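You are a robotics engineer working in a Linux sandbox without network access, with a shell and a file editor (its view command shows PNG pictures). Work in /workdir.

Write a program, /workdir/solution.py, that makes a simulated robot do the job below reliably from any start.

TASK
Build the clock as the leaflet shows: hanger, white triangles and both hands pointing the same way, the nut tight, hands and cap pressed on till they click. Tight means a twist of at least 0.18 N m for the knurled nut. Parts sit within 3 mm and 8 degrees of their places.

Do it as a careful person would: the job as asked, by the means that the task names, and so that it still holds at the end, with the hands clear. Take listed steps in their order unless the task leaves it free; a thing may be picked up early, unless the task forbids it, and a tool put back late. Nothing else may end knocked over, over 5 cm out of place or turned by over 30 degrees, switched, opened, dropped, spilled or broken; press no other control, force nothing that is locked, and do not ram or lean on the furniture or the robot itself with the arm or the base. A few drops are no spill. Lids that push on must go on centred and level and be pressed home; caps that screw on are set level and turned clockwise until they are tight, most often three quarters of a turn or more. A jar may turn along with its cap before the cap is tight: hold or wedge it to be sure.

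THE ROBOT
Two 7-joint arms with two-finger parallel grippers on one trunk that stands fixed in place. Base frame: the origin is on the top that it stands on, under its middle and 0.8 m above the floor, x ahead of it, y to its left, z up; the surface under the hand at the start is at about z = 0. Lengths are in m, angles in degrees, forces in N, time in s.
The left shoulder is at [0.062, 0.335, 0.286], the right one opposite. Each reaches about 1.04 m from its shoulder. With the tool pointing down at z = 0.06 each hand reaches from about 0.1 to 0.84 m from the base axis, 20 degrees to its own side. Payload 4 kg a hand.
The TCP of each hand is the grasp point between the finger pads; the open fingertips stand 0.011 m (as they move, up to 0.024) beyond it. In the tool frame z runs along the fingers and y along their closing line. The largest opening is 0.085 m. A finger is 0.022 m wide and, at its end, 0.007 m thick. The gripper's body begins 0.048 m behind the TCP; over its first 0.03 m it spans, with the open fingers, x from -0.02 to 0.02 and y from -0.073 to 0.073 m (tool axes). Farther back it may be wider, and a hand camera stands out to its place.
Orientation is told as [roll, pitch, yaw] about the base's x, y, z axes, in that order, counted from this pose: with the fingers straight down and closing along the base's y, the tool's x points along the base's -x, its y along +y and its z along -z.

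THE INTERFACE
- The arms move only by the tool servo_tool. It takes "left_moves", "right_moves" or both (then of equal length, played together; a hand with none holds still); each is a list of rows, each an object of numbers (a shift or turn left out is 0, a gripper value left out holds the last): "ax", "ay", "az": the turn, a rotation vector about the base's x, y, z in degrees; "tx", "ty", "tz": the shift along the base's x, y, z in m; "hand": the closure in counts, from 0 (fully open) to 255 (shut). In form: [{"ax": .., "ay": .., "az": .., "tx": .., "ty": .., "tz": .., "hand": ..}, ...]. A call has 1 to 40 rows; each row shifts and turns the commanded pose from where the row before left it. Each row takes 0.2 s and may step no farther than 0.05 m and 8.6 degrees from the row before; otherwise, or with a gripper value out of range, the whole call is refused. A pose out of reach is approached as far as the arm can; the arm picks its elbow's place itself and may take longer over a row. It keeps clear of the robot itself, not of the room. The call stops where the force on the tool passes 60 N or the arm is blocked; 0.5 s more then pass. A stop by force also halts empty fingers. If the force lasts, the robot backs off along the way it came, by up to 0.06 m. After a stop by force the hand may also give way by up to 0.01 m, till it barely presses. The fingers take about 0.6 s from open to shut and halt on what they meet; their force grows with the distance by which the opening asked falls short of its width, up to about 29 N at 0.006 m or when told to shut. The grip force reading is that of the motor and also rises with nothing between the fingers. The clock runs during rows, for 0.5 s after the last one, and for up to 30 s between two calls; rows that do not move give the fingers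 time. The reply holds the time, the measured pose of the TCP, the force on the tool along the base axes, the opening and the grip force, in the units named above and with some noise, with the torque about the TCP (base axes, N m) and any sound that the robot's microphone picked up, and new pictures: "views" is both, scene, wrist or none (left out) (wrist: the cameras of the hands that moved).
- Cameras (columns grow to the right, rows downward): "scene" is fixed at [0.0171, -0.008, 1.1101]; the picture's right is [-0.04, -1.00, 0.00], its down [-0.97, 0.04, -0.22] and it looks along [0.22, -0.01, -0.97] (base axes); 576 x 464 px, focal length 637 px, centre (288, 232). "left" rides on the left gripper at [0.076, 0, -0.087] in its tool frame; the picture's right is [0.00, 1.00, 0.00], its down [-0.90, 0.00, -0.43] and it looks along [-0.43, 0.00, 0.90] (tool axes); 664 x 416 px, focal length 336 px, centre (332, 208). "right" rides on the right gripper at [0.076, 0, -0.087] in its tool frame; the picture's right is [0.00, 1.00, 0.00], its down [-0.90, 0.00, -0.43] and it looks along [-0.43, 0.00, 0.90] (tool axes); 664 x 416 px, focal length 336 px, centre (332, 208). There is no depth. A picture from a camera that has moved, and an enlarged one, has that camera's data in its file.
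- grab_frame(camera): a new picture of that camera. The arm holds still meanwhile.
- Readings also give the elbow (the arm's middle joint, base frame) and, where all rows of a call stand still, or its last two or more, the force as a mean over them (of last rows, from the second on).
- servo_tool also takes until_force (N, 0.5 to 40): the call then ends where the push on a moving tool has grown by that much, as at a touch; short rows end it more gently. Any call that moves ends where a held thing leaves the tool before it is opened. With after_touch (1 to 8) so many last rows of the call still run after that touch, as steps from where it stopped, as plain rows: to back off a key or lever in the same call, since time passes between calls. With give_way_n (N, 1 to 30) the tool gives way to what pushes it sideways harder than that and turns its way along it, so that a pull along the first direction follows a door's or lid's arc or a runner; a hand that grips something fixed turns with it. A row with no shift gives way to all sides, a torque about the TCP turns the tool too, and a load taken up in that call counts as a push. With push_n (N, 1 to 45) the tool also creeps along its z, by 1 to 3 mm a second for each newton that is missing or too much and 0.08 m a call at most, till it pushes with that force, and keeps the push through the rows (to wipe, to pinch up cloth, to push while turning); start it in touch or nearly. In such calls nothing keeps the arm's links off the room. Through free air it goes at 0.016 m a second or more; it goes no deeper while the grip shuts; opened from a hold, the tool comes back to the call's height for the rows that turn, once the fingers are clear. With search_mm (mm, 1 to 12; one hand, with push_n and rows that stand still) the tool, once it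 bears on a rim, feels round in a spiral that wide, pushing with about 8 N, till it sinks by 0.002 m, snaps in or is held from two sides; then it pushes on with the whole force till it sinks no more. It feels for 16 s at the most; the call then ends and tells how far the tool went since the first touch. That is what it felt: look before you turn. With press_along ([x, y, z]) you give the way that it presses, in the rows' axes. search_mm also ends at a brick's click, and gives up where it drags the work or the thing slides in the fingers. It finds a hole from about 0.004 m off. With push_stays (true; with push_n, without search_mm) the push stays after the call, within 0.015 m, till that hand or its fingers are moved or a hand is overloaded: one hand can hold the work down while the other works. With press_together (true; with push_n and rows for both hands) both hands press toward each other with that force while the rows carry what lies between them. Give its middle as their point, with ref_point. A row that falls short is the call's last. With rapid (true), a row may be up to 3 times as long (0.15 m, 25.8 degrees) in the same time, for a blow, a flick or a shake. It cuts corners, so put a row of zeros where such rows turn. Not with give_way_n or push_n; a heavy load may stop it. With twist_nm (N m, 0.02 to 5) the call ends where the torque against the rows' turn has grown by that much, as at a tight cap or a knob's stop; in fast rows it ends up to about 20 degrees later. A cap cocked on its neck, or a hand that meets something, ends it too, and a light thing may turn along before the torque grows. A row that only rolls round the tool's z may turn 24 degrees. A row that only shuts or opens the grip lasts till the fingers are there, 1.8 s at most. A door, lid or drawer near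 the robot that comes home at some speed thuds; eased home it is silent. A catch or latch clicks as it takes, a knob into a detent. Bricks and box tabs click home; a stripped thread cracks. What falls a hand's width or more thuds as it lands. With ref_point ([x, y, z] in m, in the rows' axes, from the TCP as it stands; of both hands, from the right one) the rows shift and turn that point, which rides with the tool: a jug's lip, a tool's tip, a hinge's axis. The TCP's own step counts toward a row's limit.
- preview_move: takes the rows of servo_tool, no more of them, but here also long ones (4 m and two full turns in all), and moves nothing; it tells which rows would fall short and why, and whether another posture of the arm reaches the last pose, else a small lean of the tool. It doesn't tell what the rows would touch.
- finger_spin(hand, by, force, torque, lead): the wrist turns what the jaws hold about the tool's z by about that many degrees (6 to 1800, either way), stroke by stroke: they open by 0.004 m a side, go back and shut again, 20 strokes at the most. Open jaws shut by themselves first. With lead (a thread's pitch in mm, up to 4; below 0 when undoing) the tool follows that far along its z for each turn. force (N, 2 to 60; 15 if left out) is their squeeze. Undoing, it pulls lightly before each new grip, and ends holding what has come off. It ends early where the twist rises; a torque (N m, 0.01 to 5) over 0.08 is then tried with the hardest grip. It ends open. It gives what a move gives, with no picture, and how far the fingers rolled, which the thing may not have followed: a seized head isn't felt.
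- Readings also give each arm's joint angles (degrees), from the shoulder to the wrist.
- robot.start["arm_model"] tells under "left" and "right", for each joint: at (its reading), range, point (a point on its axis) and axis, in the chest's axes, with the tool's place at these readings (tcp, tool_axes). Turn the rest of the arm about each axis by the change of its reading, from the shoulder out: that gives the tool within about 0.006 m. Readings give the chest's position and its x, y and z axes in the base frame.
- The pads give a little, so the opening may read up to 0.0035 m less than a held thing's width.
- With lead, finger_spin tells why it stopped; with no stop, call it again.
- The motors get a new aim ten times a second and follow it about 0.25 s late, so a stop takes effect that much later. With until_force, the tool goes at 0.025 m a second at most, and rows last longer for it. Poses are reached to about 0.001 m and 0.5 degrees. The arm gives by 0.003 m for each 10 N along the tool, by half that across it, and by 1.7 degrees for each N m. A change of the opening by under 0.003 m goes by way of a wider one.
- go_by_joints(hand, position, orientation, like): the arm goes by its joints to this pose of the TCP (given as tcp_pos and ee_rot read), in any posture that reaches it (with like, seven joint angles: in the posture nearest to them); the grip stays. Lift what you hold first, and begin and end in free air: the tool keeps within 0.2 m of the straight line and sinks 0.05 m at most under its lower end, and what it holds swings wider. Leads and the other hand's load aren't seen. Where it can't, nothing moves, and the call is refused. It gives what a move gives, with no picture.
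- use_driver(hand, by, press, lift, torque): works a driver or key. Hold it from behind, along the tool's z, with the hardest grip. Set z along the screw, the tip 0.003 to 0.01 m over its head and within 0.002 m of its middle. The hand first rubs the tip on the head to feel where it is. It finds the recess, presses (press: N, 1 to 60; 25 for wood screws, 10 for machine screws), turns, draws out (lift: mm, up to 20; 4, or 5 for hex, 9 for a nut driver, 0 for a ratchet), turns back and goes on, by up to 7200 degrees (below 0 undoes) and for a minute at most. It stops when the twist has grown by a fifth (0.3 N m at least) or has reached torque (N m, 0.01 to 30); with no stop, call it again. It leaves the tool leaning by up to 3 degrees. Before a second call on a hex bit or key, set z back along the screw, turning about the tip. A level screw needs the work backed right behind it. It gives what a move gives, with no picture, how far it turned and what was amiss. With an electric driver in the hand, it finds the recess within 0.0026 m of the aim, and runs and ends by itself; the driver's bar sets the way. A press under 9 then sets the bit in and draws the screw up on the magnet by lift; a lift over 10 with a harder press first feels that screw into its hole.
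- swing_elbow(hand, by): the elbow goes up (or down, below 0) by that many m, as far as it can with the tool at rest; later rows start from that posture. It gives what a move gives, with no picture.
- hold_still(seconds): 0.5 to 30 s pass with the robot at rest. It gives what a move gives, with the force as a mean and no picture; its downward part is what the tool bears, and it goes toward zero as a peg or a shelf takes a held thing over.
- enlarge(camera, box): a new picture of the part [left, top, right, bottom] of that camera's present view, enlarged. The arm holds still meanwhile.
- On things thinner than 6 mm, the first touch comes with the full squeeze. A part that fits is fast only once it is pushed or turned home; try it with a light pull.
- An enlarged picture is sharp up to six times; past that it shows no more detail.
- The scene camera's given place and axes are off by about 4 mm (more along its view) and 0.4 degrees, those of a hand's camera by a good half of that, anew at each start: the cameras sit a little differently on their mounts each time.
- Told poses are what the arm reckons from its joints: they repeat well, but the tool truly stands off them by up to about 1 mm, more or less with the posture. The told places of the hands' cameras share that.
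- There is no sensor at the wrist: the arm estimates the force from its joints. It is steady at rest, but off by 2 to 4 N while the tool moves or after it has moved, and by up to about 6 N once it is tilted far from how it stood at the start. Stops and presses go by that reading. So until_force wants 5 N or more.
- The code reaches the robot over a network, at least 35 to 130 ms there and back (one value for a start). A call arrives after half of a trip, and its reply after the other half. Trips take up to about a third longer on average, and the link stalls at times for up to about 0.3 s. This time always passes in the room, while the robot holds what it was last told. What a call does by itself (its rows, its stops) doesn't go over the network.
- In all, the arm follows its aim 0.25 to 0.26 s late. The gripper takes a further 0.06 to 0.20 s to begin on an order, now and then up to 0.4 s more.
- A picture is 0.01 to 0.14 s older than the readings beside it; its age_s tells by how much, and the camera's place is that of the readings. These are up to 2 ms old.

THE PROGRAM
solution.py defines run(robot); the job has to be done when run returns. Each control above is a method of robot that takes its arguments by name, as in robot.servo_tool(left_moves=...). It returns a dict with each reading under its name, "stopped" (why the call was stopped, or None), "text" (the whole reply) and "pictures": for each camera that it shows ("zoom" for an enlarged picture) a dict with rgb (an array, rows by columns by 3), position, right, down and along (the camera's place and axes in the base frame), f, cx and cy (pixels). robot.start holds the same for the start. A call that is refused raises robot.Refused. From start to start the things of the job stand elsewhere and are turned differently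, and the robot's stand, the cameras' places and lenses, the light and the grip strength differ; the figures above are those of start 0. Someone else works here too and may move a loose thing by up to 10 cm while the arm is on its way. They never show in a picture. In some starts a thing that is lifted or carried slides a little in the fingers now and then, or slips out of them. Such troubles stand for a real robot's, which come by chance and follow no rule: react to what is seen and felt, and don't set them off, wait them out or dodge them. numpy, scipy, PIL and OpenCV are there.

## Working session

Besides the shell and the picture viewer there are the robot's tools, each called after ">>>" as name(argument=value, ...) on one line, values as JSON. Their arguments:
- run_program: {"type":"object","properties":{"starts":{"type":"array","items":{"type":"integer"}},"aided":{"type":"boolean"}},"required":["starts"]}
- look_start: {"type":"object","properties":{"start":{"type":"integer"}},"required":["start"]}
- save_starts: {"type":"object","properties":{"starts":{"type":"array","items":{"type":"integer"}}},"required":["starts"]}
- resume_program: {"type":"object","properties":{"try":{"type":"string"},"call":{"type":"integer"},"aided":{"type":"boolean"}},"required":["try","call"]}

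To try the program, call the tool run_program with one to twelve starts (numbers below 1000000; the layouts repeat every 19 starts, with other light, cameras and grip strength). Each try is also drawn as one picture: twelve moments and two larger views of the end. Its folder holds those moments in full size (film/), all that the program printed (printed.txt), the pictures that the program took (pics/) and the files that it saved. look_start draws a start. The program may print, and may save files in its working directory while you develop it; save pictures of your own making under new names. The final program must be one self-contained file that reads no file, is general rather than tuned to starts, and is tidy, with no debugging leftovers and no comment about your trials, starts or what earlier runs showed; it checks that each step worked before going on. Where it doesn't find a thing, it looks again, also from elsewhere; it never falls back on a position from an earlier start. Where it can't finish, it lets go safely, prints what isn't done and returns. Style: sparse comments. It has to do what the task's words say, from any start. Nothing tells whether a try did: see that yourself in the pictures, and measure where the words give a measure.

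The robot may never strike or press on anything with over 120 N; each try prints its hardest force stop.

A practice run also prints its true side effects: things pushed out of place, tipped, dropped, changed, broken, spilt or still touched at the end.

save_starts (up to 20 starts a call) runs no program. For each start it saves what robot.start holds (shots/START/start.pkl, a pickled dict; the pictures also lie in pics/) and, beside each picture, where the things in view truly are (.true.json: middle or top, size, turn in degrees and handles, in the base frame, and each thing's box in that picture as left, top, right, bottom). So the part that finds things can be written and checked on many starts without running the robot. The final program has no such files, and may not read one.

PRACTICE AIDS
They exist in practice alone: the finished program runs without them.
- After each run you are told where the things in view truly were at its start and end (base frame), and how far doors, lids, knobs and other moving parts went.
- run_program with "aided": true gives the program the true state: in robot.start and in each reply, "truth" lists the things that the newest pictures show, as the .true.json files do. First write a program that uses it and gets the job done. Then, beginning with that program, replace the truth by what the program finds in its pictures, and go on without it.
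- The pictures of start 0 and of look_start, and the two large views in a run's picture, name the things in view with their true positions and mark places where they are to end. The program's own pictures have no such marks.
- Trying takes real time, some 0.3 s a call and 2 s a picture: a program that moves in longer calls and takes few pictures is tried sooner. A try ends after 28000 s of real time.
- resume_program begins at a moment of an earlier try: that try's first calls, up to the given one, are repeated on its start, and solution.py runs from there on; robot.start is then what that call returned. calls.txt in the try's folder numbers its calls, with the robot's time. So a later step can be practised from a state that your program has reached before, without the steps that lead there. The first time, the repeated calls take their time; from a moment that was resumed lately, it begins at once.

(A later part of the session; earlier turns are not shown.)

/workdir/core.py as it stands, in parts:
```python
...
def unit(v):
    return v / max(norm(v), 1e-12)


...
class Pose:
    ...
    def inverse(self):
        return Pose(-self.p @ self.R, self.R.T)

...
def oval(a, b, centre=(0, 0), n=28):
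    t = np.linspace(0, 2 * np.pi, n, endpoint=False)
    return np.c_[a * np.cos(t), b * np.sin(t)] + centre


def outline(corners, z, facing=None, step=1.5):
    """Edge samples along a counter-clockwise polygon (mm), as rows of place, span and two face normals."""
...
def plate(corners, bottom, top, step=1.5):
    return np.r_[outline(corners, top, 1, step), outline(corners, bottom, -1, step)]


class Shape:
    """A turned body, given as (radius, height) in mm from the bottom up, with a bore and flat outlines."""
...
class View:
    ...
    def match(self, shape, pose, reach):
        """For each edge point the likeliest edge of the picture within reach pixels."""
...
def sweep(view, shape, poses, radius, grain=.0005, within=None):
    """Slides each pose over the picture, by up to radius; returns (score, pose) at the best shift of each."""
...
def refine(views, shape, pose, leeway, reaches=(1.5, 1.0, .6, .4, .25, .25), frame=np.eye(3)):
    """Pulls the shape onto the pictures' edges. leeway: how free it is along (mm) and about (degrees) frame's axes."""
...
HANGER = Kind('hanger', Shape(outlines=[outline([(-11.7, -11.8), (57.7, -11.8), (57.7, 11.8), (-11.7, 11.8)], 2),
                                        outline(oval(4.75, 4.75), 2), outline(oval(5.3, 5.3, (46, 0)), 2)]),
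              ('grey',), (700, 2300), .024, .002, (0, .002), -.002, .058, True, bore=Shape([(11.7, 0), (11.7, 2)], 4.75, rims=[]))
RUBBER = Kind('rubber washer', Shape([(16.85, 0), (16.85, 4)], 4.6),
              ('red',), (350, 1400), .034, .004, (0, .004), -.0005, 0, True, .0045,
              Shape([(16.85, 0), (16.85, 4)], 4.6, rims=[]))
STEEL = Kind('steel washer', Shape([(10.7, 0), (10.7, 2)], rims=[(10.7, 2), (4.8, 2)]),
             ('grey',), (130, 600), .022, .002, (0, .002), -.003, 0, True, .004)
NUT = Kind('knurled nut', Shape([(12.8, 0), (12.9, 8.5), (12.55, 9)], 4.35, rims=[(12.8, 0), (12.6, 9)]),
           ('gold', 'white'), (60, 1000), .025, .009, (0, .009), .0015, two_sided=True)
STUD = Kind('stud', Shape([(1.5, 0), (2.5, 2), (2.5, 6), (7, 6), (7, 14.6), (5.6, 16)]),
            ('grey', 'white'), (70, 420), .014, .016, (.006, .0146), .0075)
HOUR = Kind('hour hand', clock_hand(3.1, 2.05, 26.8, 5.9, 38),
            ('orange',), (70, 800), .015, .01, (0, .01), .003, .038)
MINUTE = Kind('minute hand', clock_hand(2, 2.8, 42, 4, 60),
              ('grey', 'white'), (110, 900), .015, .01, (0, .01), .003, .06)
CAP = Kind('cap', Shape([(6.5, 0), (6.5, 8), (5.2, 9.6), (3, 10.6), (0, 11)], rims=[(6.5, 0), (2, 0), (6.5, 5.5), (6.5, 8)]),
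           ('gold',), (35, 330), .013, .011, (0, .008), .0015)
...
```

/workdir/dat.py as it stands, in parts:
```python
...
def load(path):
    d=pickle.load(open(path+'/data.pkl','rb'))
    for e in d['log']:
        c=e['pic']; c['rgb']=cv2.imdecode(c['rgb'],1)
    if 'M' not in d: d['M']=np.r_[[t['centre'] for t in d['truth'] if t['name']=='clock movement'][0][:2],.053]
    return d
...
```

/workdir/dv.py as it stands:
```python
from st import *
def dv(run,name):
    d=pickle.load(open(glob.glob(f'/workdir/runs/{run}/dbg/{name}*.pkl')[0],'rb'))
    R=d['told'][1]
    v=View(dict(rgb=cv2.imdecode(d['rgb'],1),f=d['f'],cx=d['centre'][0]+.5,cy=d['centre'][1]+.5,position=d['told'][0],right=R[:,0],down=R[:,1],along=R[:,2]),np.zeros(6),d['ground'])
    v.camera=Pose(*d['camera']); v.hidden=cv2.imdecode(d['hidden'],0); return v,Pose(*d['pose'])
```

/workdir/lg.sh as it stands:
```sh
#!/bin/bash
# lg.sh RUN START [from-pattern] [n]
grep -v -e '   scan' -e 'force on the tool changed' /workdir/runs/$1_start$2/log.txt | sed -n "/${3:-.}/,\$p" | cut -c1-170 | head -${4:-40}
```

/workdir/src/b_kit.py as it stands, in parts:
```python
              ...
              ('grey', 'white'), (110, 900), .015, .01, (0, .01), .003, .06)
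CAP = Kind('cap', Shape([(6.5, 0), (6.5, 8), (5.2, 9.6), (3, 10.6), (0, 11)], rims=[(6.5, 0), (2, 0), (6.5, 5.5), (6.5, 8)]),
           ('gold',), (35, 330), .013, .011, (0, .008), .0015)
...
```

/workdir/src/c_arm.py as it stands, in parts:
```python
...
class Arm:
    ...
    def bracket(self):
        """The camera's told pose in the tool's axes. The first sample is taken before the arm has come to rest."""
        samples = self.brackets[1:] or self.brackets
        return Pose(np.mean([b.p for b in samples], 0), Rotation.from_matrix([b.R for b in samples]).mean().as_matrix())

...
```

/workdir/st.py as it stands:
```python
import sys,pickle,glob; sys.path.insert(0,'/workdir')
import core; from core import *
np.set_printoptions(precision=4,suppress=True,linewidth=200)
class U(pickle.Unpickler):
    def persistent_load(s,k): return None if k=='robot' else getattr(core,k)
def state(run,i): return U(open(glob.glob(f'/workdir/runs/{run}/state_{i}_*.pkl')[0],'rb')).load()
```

```bash
cd /workdir; sed -i 's/(6.5, 5.5), (6.5, 8)/(6.5, 5.1), (6.5, 8)/' src/b_kit.py; python - <<'E'
import re,glob,numpy as np
for f in sorted(glob.glob('runs/02[0-4]_*/log.txt')):
    first=False
    for l in open(f):
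        if 'gripped' in l: first=True; contact=False
        if 'stir' in l or 'insert' in l: contact=True
        m=re.match(r'   hand (.*) was \[(.*?)\] steady \[(.*?)\] s(\S+) free \[(.*?)\] s(\S+) turn (\S+) gap (\S+)',l)
        if m:
            w,s,fr=(np.array(m[i].split(),float) for i in (2,3,5))
            if not contact and (abs(s[0]-w[0])>(1.6 if first else .7) or abs(fr[2]-w[2])>2.2 or float(m[7])>6): print(f[5:16],'1st' if first else '2nd',m[1],w,s,m[4],fr,m[6],m[7],m[8])
            first=False
        if 'slipped' in l or 'left the tool' in l: print(f[5:16],l[:70].strip())
E
```

```text
020_start10 2nd hanger [-3.9 -0.6 21.8] [-4.8 -1.2 22.8] 0.73 [-5.2 -1.2 21.6] 0.88 3.2 0.0241
020_start10 the hanger slipped out of the right hand
020_start12 2nd hanger [ 4.6  1.1 21.4] [ 6.1  1.  23.7] 0.85 [ 5.7  1.  24.4] 0.84 0.3 0.0241
020_start12 1st rubber washer [ 2.4 -0.  23.1] [-0.4  0.6 22.6] 0.63 [-0.9  0.6 23.1] 0.66 1.4 0.032
020_start12 stop servo_tool stopped in row 1 (right hand): the held thing left
020_start12 the rubber washer slipped out of the right hand
020_start5/ 2nd hanger [ 4.1 -0.1 20.9] [ 2.6 -0.3 21.1] 0.72 [ 0.8 -0.8 24.9] 0.80 2.3 0.024
020_start5/ the rubber washer slipped out of the right hand
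020_start5/ 1st cap [-0.5 -0.  24.7] [-0.2 -0.6 24. ] 0.72 [ 0.1 -0.5 22.6] 0.77 10.2 0.0132
020_start6/ 2nd hanger [-4.4  0.6 22. ] [-5.4 -0.8 22.9] 0.82 [-4.8 -0.8 22.1] 0.89 1.4 0.024
020_start6/ 1st rubber washer [-0.8  0.  22.3] [-3.8 -0.7 22.2] 0.32 [-5.4 -0.4 21.4] 0.35 14.2 0.0326
020_start6/ 2nd rubber washer [-0.8  0.  22.3] [-5.8 -0.3 22.2] 0.29 [-6.4 -0.4 22. ] 0.39 13.9 0.0326
020_start6/ stop servo_tool stopped in row 1 (right hand): the held thing left
023_start10 1st hanger [-3.7  0.  22. ] [-5.4  1.4 22.2] 0.82 [-5.2  1.4 22.1] 0.83 0.4 0.0241
023_start10 1st rubber washer [ 0.5  0.  22.6] [-1.2  1.  22.9] 0.68 [-2.1  1.1 24.3] 0.72 1.8 0.0319
023_start10 2nd steel washer [ 6.6 -0.1 18.1] [16.8  0.1  8.2] 0.52 [14.1 -0.  10.7] 0.81 11.5 0.0213
023_start12 1st hanger [ 4.  -0.  21.2] [ 5.7  1.1 20.9] 0.77 [ 5.1  1.  21.9] 0.75 0.8 0.0241
023_start12 2nd hanger [ 5.7  0.9 20.9] [ 6.   1.2 20.8] 0.72 [ 3.7  0.8 24.6] 0.80 2.0 0.0241
023_start12 1st rubber washer [ 3.8  0.  23.2] [ 1.   0.6 23.7] 0.58 [ 1.5  0.1 21.9] 0.57 3.3 0.0316
023_start5/ 1st hanger [ 4.4 -0.  21.6] [ 2.5 -1.5 21. ] 0.74 [ 3.  -1.2 20.2] 0.68 0.3 0.024
023_start5/ 2nd hanger [ 2.2 -1.  21. ] [ 2.5 -0.8 21. ] 0.71 [ 1.3 -1.2 24.3] 0.77 2.3 0.024
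023_start6/ 1st hanger [-3.7 -0.  21. ] [-5.5  0.8 21.8] 0.84 [-5.6  0.8 21.9] 0.84 0.3 0.024
023_start6/ 1st rubber washer [ 0.5  0.  22.8] [-2.4  0.6 22.8] 0.70 [-2.8  0.7 23.3] 0.71 0.6 0.0336
023_start6/ 1st rubber washer [ 0.9 -0.  23.6] [-1.4  0.9 23.9] 0.63 [-2.   0.8 24.8] 0.69 1.3 0.0314
024_start10 1st rubber washer [-0.2 -0.  22. ] [-2.2 -0.4 22.3] 0.66 [-2.3 -0.5 22.6] 0.67 0.4 0.0336
024_start10 1st rubber washer [ 0.4  0.  23.2] [-2.2 -0.6 22.6] 0.63 [-2.9 -0.6 23.2] 0.66 1.7 0.0325
024_start10 stop servo_tool stopped in row 12 (right hand): the held thing left
024_start10 the rubber washer slipped out of the right hand
024_start10 1st rubber washer [ 0.9  0.  24.4] [-0.9 -0.7 25.1] 0.79 [-0.8 -0.7 24.9] 0.81 0.3 0.0339
024_start10 1st cap [ 0.6  0.  26.6] [-0.9 -0.5 26.2] 0.74 [-0.2 -0.4 24.1] 0.75 10.7 0.0129
024_start10 2nd cap [-0.9 -0.5 26.2] [-0.5 -0.6 25.6] 0.78 [ 0.4 -0.6 23. ] 0.83 12.6 0.0129
024_start10 1st cap [ 0.2 -0.  26. ] [-0.8 -0.5 25.3] 0.72 [ 0.  -0.6 22.9] 0.80 12.8 0.0129
024_start10 1st cap [ 0.3 -0.  25.2] [-0.7 -0.6 24.5] 0.77 [-0.1 -0.5 22.7] 0.79 10.4 0.0129
024_start12 2nd hanger [ 4.5 -0.3 21.1] [ 5.1 -0.  20.8] 0.76 [ 2.8 -0.4 24.3] 0.84 1.8 0.0241
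024_start12 stop servo_tool stopped in row 12 (right hand): the held thing left
024_start5/ 2nd hanger [ 3.8  0.6 21.5] [ 3.9  0.8 21.5] 0.76 [ 1.7  0.5 25.1] 0.86 1.8 0.024
024_start5/ 1st rubber washer [-0.6  0.  23.9] [ 0.3  0.5 24.4] 0.70 [-1.3  0.4 26.5] 0.82 2.5 0.0337
024_start5/ 2nd cap [ 0.5  0.5 24.9] [ 0.6  0.5 24.7] 0.77 [ 1.4  0.5 22.4] 0.82 12.7 0.0128
024_start5/ 2nd steel washer [ 0.7  0.7 19.7] [-0.   0.  19.8] 0.45 [ 0.4  0.2 20. ] 0.49 6.3 0.0216
024_start5/ stop servo_tool stopped in row 6 (left hand): the held thing left t
024_start5/ stop servo_tool stopped in row 4 (right hand): the held thing left
024_start5/ the knurled nut slipped out of the right hand
024_start6/ 1st rubber washer [-0.3  0.  22.4] [-2.7 -0.3 22.6] 0.68 [-2.5 -0.3 22.4] 0.68 0.3 0.0336
```

```bash
cd /workdir; cat > hs.py <<'E'
from dv import *
import re
K={k.name:k for k in (HANGER,RUBBER,STEEL,NUT,STUD,HOUR,MINUTE,CAP)}
def samples(runs):
    out=[]
    for run in runs:
        fs=sorted(glob.glob(f'runs/{run}/dbg/*_hand.pkl')); i=0
        st=[s for s in glob.glob(f'runs/{run[:3]}_{run[4:]}/state_*')+glob.glob(f'runs/024_{run[4:]}/state_1_*')][0]
        b=U(open(st,'rb')).load()
        for l in open(f'runs/{run}/log.txt'):
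            if l.startswith('  grasp'): arm=b.arms[' right ' in l]
            if 'gripped' in l: first=True; contact=False
            if 'stir' in l or 'insert' in l: contact=True
            m=re.match(r'   hand (.*) was \[(.*?)\]',l)
            if m:
                if first: was=np.array(m[2].split(),float)/1e3
                if not contact:
                    v,pose=dv(run,fs[i].split('/')[-1][:3]); t=v.told@arm.bracket.inverse()
                    if first: R=(t.inverse()@pose).R
                    out.append((run+'/'+fs[i].split('/')[-1][:3],K[m[1]],v,t,Pose(was,R)))
                first=False; i+=1
    return out
def free(v,t,held,shape,kind):
    fits=[]
    for dz in (0,.003,-.003):
        s=t@Pose(held.p+dz*Z,held.R)
        fits.append(refine([v],shape,sweep(v,shape,[s],.006)[0][1],(4,.5,3,.5,10,8*bool(kind.length)),frame=t.R))
    f=max(fits,key=lambda f:f.gain); return ((t.inverse()@f.pose).p-held.p)[2]*1e3,f.support
E
python - <<'E'
from hs import *
S=samples(['024_start5','024_start6','024_start10','024_start12'])
pickle.dump([(n,k.name,v,t,h) for n,k,v,t,h in S],open('hs.pkl','wb'))
for k in K.values():
    r=np.array([free(v,t,h,k.shape,k) for n,kk,v,t,h in S if kk is k])
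    print(k.name,r[:,0].round(1),r[:,1].mean().round(2))
def hanger(w,r1,r2):
    return Shape(outlines=[plate([(-w,-w),(46+w,-w),(46+w,w),(-w,w)],0,2),outline(oval(r1,r1),2),outline(oval(r2,r2,(46,0)),2)]+[np.c_[o[:,:6],-o[:,9:],-o[:,9:]] for o in (outline(oval(r1,r1),0,1),outline(oval(r2,r2,(46,0)),0,1))])
for w in (11.7,11.85,12):
    r=np.array([free(v,t,h,hanger(w,4.75,5.3),HANGER) for n,kk,v,t,h in S if kk is HANGER]); print(w,r[:,0].round(1),r[:,1].round(2))
E
```

```text
hanger [-1.9  2.8  1.   0.1 -0.3 -0.2  0.1  2.7] 0.84
rubber washer [ 2.9 -0.2  0.1 -0.   1.6 -2.1  1.8  1.7  0.6 -0.5] 0.72
steel washer [ 1.9 -2.9  0.3  0.9  3.2 -0.2] 0.64
knurled nut [2.2 2.6 2.1 2.2] 0.81
stud [-2.8  0.4 -0.2  0.1  0.4  0.3  0.7  1.1  0.9  0.9  1.2  1.   0.9  1.3 -0.  -0.2 -0.2 -0.3  1.2 -3.4  1.4 -1.   1.1  0.3] 0.73
hour hand [0.7 1.3] 0.7
minute hand [0.6 1.  1.2 2. ] 0.77
cap [-1.1 -1.1 -1.6 -1.4 -3.5 -3.1 -1.2 -1.1] 0.74
11.7 [ 1.7  1.5  0.5 -0.4 -0.9 -0.7  1.8  1.6] [0.71 0.88 0.85 0.87 0.84 0.83 0.74 0.87]
11.85 [3.  3.  1.3 0.5 1.6 0.1 0.6 3.3] [0.68 0.88 0.85 0.85 0.8  0.83 0.75 0.82]
12 [ 0.3  4.5  1.2  1.4  1.3  1.1 -0.   4.8] [0.68 0.85 0.78 0.81 0.68 0.81 0.72 0.79]
```

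```bash
cd /workdir; ./lg.sh 024 10 'DONE hanger' 64 | grep -v 'bore\|  spot\|^  grasp' | cut -c1-135 | sed '/DONE rubber/q'; grep -B7 -A3 'nut slipped' runs/024_start5/log.txt | cut -c1-140
```

```text
DONE hanger 129.7 232 cpu 7
   gripped gap 0.0336 force 11.3 at [-0.0003  0.0002 -0.0003]
   hand rubber washer was [-0.2 -0.  22. ] steady [-2.2 -0.4 22.3] s0.66 free [-2.3 -0.5 22.6] s0.67 turn 0.4 gap 0.0336
   shaft [-0.12  0.1  -0.  ] yaw 0.13 s0.81
   hand rubber washer was [-2.3 -0.3 22.3] steady [-2.5 -0.5 22.8] s0.66 free [-2.5 -0.5 22.6] s0.70 turn 0.6 gap 0.0336
   stir False from [ 0.58 -0.14] at -3.4 F [ 1.2 -3.   2.8] gap 0.0333
   insert (0, 0) short 18.9 rise 0.0 off [ 0.48 -0.04] F [ 1.3 -1.8  1.5] gap 0.0333 []
   hand rubber washer was [-2.5 -0.6 22.8] steady [-2.  -0.6 22.7] s0.55 free [-2.9 -0.6 22.4] s0.81 turn 9.1 gap 0.0333
   stir False from [ 0.37 -0.87] at -5.7 F [ 1.  -0.2 -0.1] gap 0.0333
   insert (1, 0) short 16.2 rise 0.0 off [ 1.07 -0.87] F [ 1.2  1.  -1.6] gap 0.0333 []
   hand rubber washer was [-2.8 -0.6 22.4] steady [-3.2 -0.5 22.1] s0.54 free [-2.7 -0.6 19.3] s0.82 turn 19.0 gap 0.0333
   hand rubber washer was [-2.8 -0.7 19.3] steady [-2.6 -0.7 19.2] s0.87 free [-2.4 -0.7 19. ] s0.89 turn 1.1 gap 0.0333
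  set down rubber washer [ 0.2144 -0.0394  0.0176] tilt 1 short 0.0018
   gripped gap 0.0325 force 7.5 at [ 0.0004  0.0003 -0.0008]
   hand rubber washer was [ 0.4  0.  23.2] steady [-2.2 -0.6 22.6] s0.63 free [-2.9 -0.6 23.2] s0.66 turn 1.7 gap 0.0325
   shaft [-0.09  0.64 -0.01] yaw 0.11 s0.78
   hand rubber washer was [-2.3 -0.5 22.6] steady [-2.4 -0.4 22.6] s0.62 free [-2.4 -0.6 22.2] s0.67 turn 2.1 gap 0.0325
   stir False from [ 0.29 -0.38] at -3.1 F [1.4 0.  0. ] gap 0.0319
   insert (0, 0) short 17.0 rise 0.0 off [ 0.89 -0.68] F [ 0.6 -1.2 -2. ] gap 0.0311 []
   hand rubber washer was [-2.4 -0.4 22.6] steady [-2.6 -0.3 22.7] s0.38 free [-2.1 -0.5 18. ] s0.78 turn 27.9 gap 0.0311
   stop servo_tool stopped in row 12 (right hand): the held thing left the tool; the commanded pose is now the measured one
   follow []
the rubber washer slipped out of the right hand
   gripped gap 0.0339 force 13.4 at [ 0.0004 -0.001   0.0004]
   hand rubber washer was [ 0.9  0.  24.4] steady [-0.9 -0.7 25.1] s0.79 free [-0.8 -0.7 24.9] s0.81 turn 0.3 gap 0.0339
   shaft [ 0.03 -0.28 -0.01] yaw 0.17 s0.82
   hand rubber washer was [-0.7 -0.7 25.1] steady [-1.  -0.7 25.1] s0.78 free [-0.1 -0.5 23.9] s0.77 turn 1.4 gap 0.0339
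   stir False from [-0.05 -0.15] at -1.3 F [ 2.1 -1.1  2.8] gap 0.0339
   insert (0, 0) short 20.9 rise 0.0 off [-0.15 -0.35] F [-0.4  1.   0.3] gap 0.0339 []
   hand rubber washer was [-0.7 -0.7 25.1] steady [-0.7 -0.5 25. ] s0.67 free [-0.2 -0.6 23.7] s0.78 turn 1.1 gap 0.0339
   stir False from [0.05 0.11] at -1.5 F [ 2.  -0.4 -0.1] gap 0.0339
   insert (1, 0) short 20.7 rise 0.0 off [ 0.55 -0.09] F [ 0.5  0.1 -0.4] gap 0.0339 []
   hand rubber washer was [-0.7 -0.7 25. ] steady [-0.6 -0.5 24.9] s0.67 free [-1.4 -0.6 25.5] s0.78 turn 5.6 gap 0.0339
   stir True from [ 0.09 -0.05] at -5.9 F [ 0.4  1.  -0.3] gap 0.0339
   insert (-1, 0) short -1.6 rise 0.0 off [-0.01 -0.25] F [-0.8 -2.8  3.8] gap 0.0339 []
  seated rubber washer off [-0.3  1.3  0.2] yaw 0.0 tilt 0.2 [0.79 0.47 0.33 0.17 0.1 ]
DONE rubber washer 311.9 668 cpu 14
DONE steel washer 373.4 709 cpu 30
  grasp knurled nut right cost 1.0 direct True slant 0 yaw -70 open 0.038 p [0.1296 0.0979 0.025 ]
   spot knurled nut [ 0.1305  0.0983 -0.    ] s0.75 t0
  grasp knurled nut right cost 0.2 direct True slant 0 yaw -70 open 0.038 p [0.1305 0.0983 0.025 ]
   spot knurled nut [0.1309 0.098  0.    ] s0.72 t0
   gripped gap 0.0253 force 40.9 at [-0.0004  0.0004 -0.0002]
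   stop servo_tool stopped in row 4 (right hand): the held thing left the tool; the commanded pose is now the measured one
the knurled nut slipped out of the right hand
   scan knurled nut [0.118 0.054 0.012] s0.70 g48 t0
  grasp knurled nut right cost 1.8 direct True slant 0 yaw 20 open 0.038 p [0.1172 0.0526 0.025 ]
   spot knurled nut [ 0.1176  0.0522 -0.    ] s0.79 t0
```

```bash
cd /workdir; python - <<'E'
from hs import *
S=[]
for run in ['024_start5','024_start6','024_start10','024_start12']:
    fs=sorted(glob.glob(f'runs/{run}/dbg/*_spot.pkl')); i=0
    for l in open(f'runs/{run}/log.txt'):
        m=re.match(r'   spot (.*) \[.*\] s(\S+) t(\d+)',l)
        if m:
            if float(m[2])>.6 and m[3]=='0': S.append((K[m[1]],*dv(run,fs[i].split('/')[-1][:3])))
            i+=1
for k in K.values():
    d=[]
    for kk,v,p in S:
        if kk is k:
            f=max((refine([v],k.shape,Pose(p.p+unit(p.p-v.camera.p)*dz,p.R),(3,3,8,.1,.1,3*bool(k.length))) for dz in (0,.004,-.004)),key=lambda f:f.gain)
            d.append((f.pose.p[2]-p.p[2])/(v.camera.p[2]-p.p[2])*100)
    print(k.name,len(d),np.median(d).round(2),np.std(d).round(2))
vs=[(v,p) for k,v,p in S if k is NUT]
def score(r0,r1,r2,b):
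    sh=Shape([(r0,0),(r1,8.5),(r2,9)],b,rims=[(r0,0),(r2,9)])
    return np.mean([refine([v],sh,p,(1,1,.01,0,0,0),(.5,.3,.25)).support for v,p in vs])
x=[12.8,12.9,12.55,4.35]; best=score(*x); print(best); bx=x
for it in range(2):
  for i in range(4):
    for k in (-4,-3,-2,-1,1,2):
        y=list(x); y[i]=round(x[i]+k*.1,2); s=score(*y)
        if s>best+.002: best,bx=s,y
    x=bx
  print(x,best)
E
```

```text
hanger 8 -0.25 0.22
rubber washer 10 0.29 0.15
steel washer 4 -1.16 0.08
knurled nut 6 0.15 0.89
stud 25 -0.14 0.13
hour hand 2 -1.01 0.3
minute hand 4 0.29 0.2
cap 8 0.21 0.11
0.7535861305501633
[12.7, 12.9, 12.75, 4.35] 0.8213656522599959
[12.5, 12.5, 12.75, 4.45] 0.8659527280326699
```

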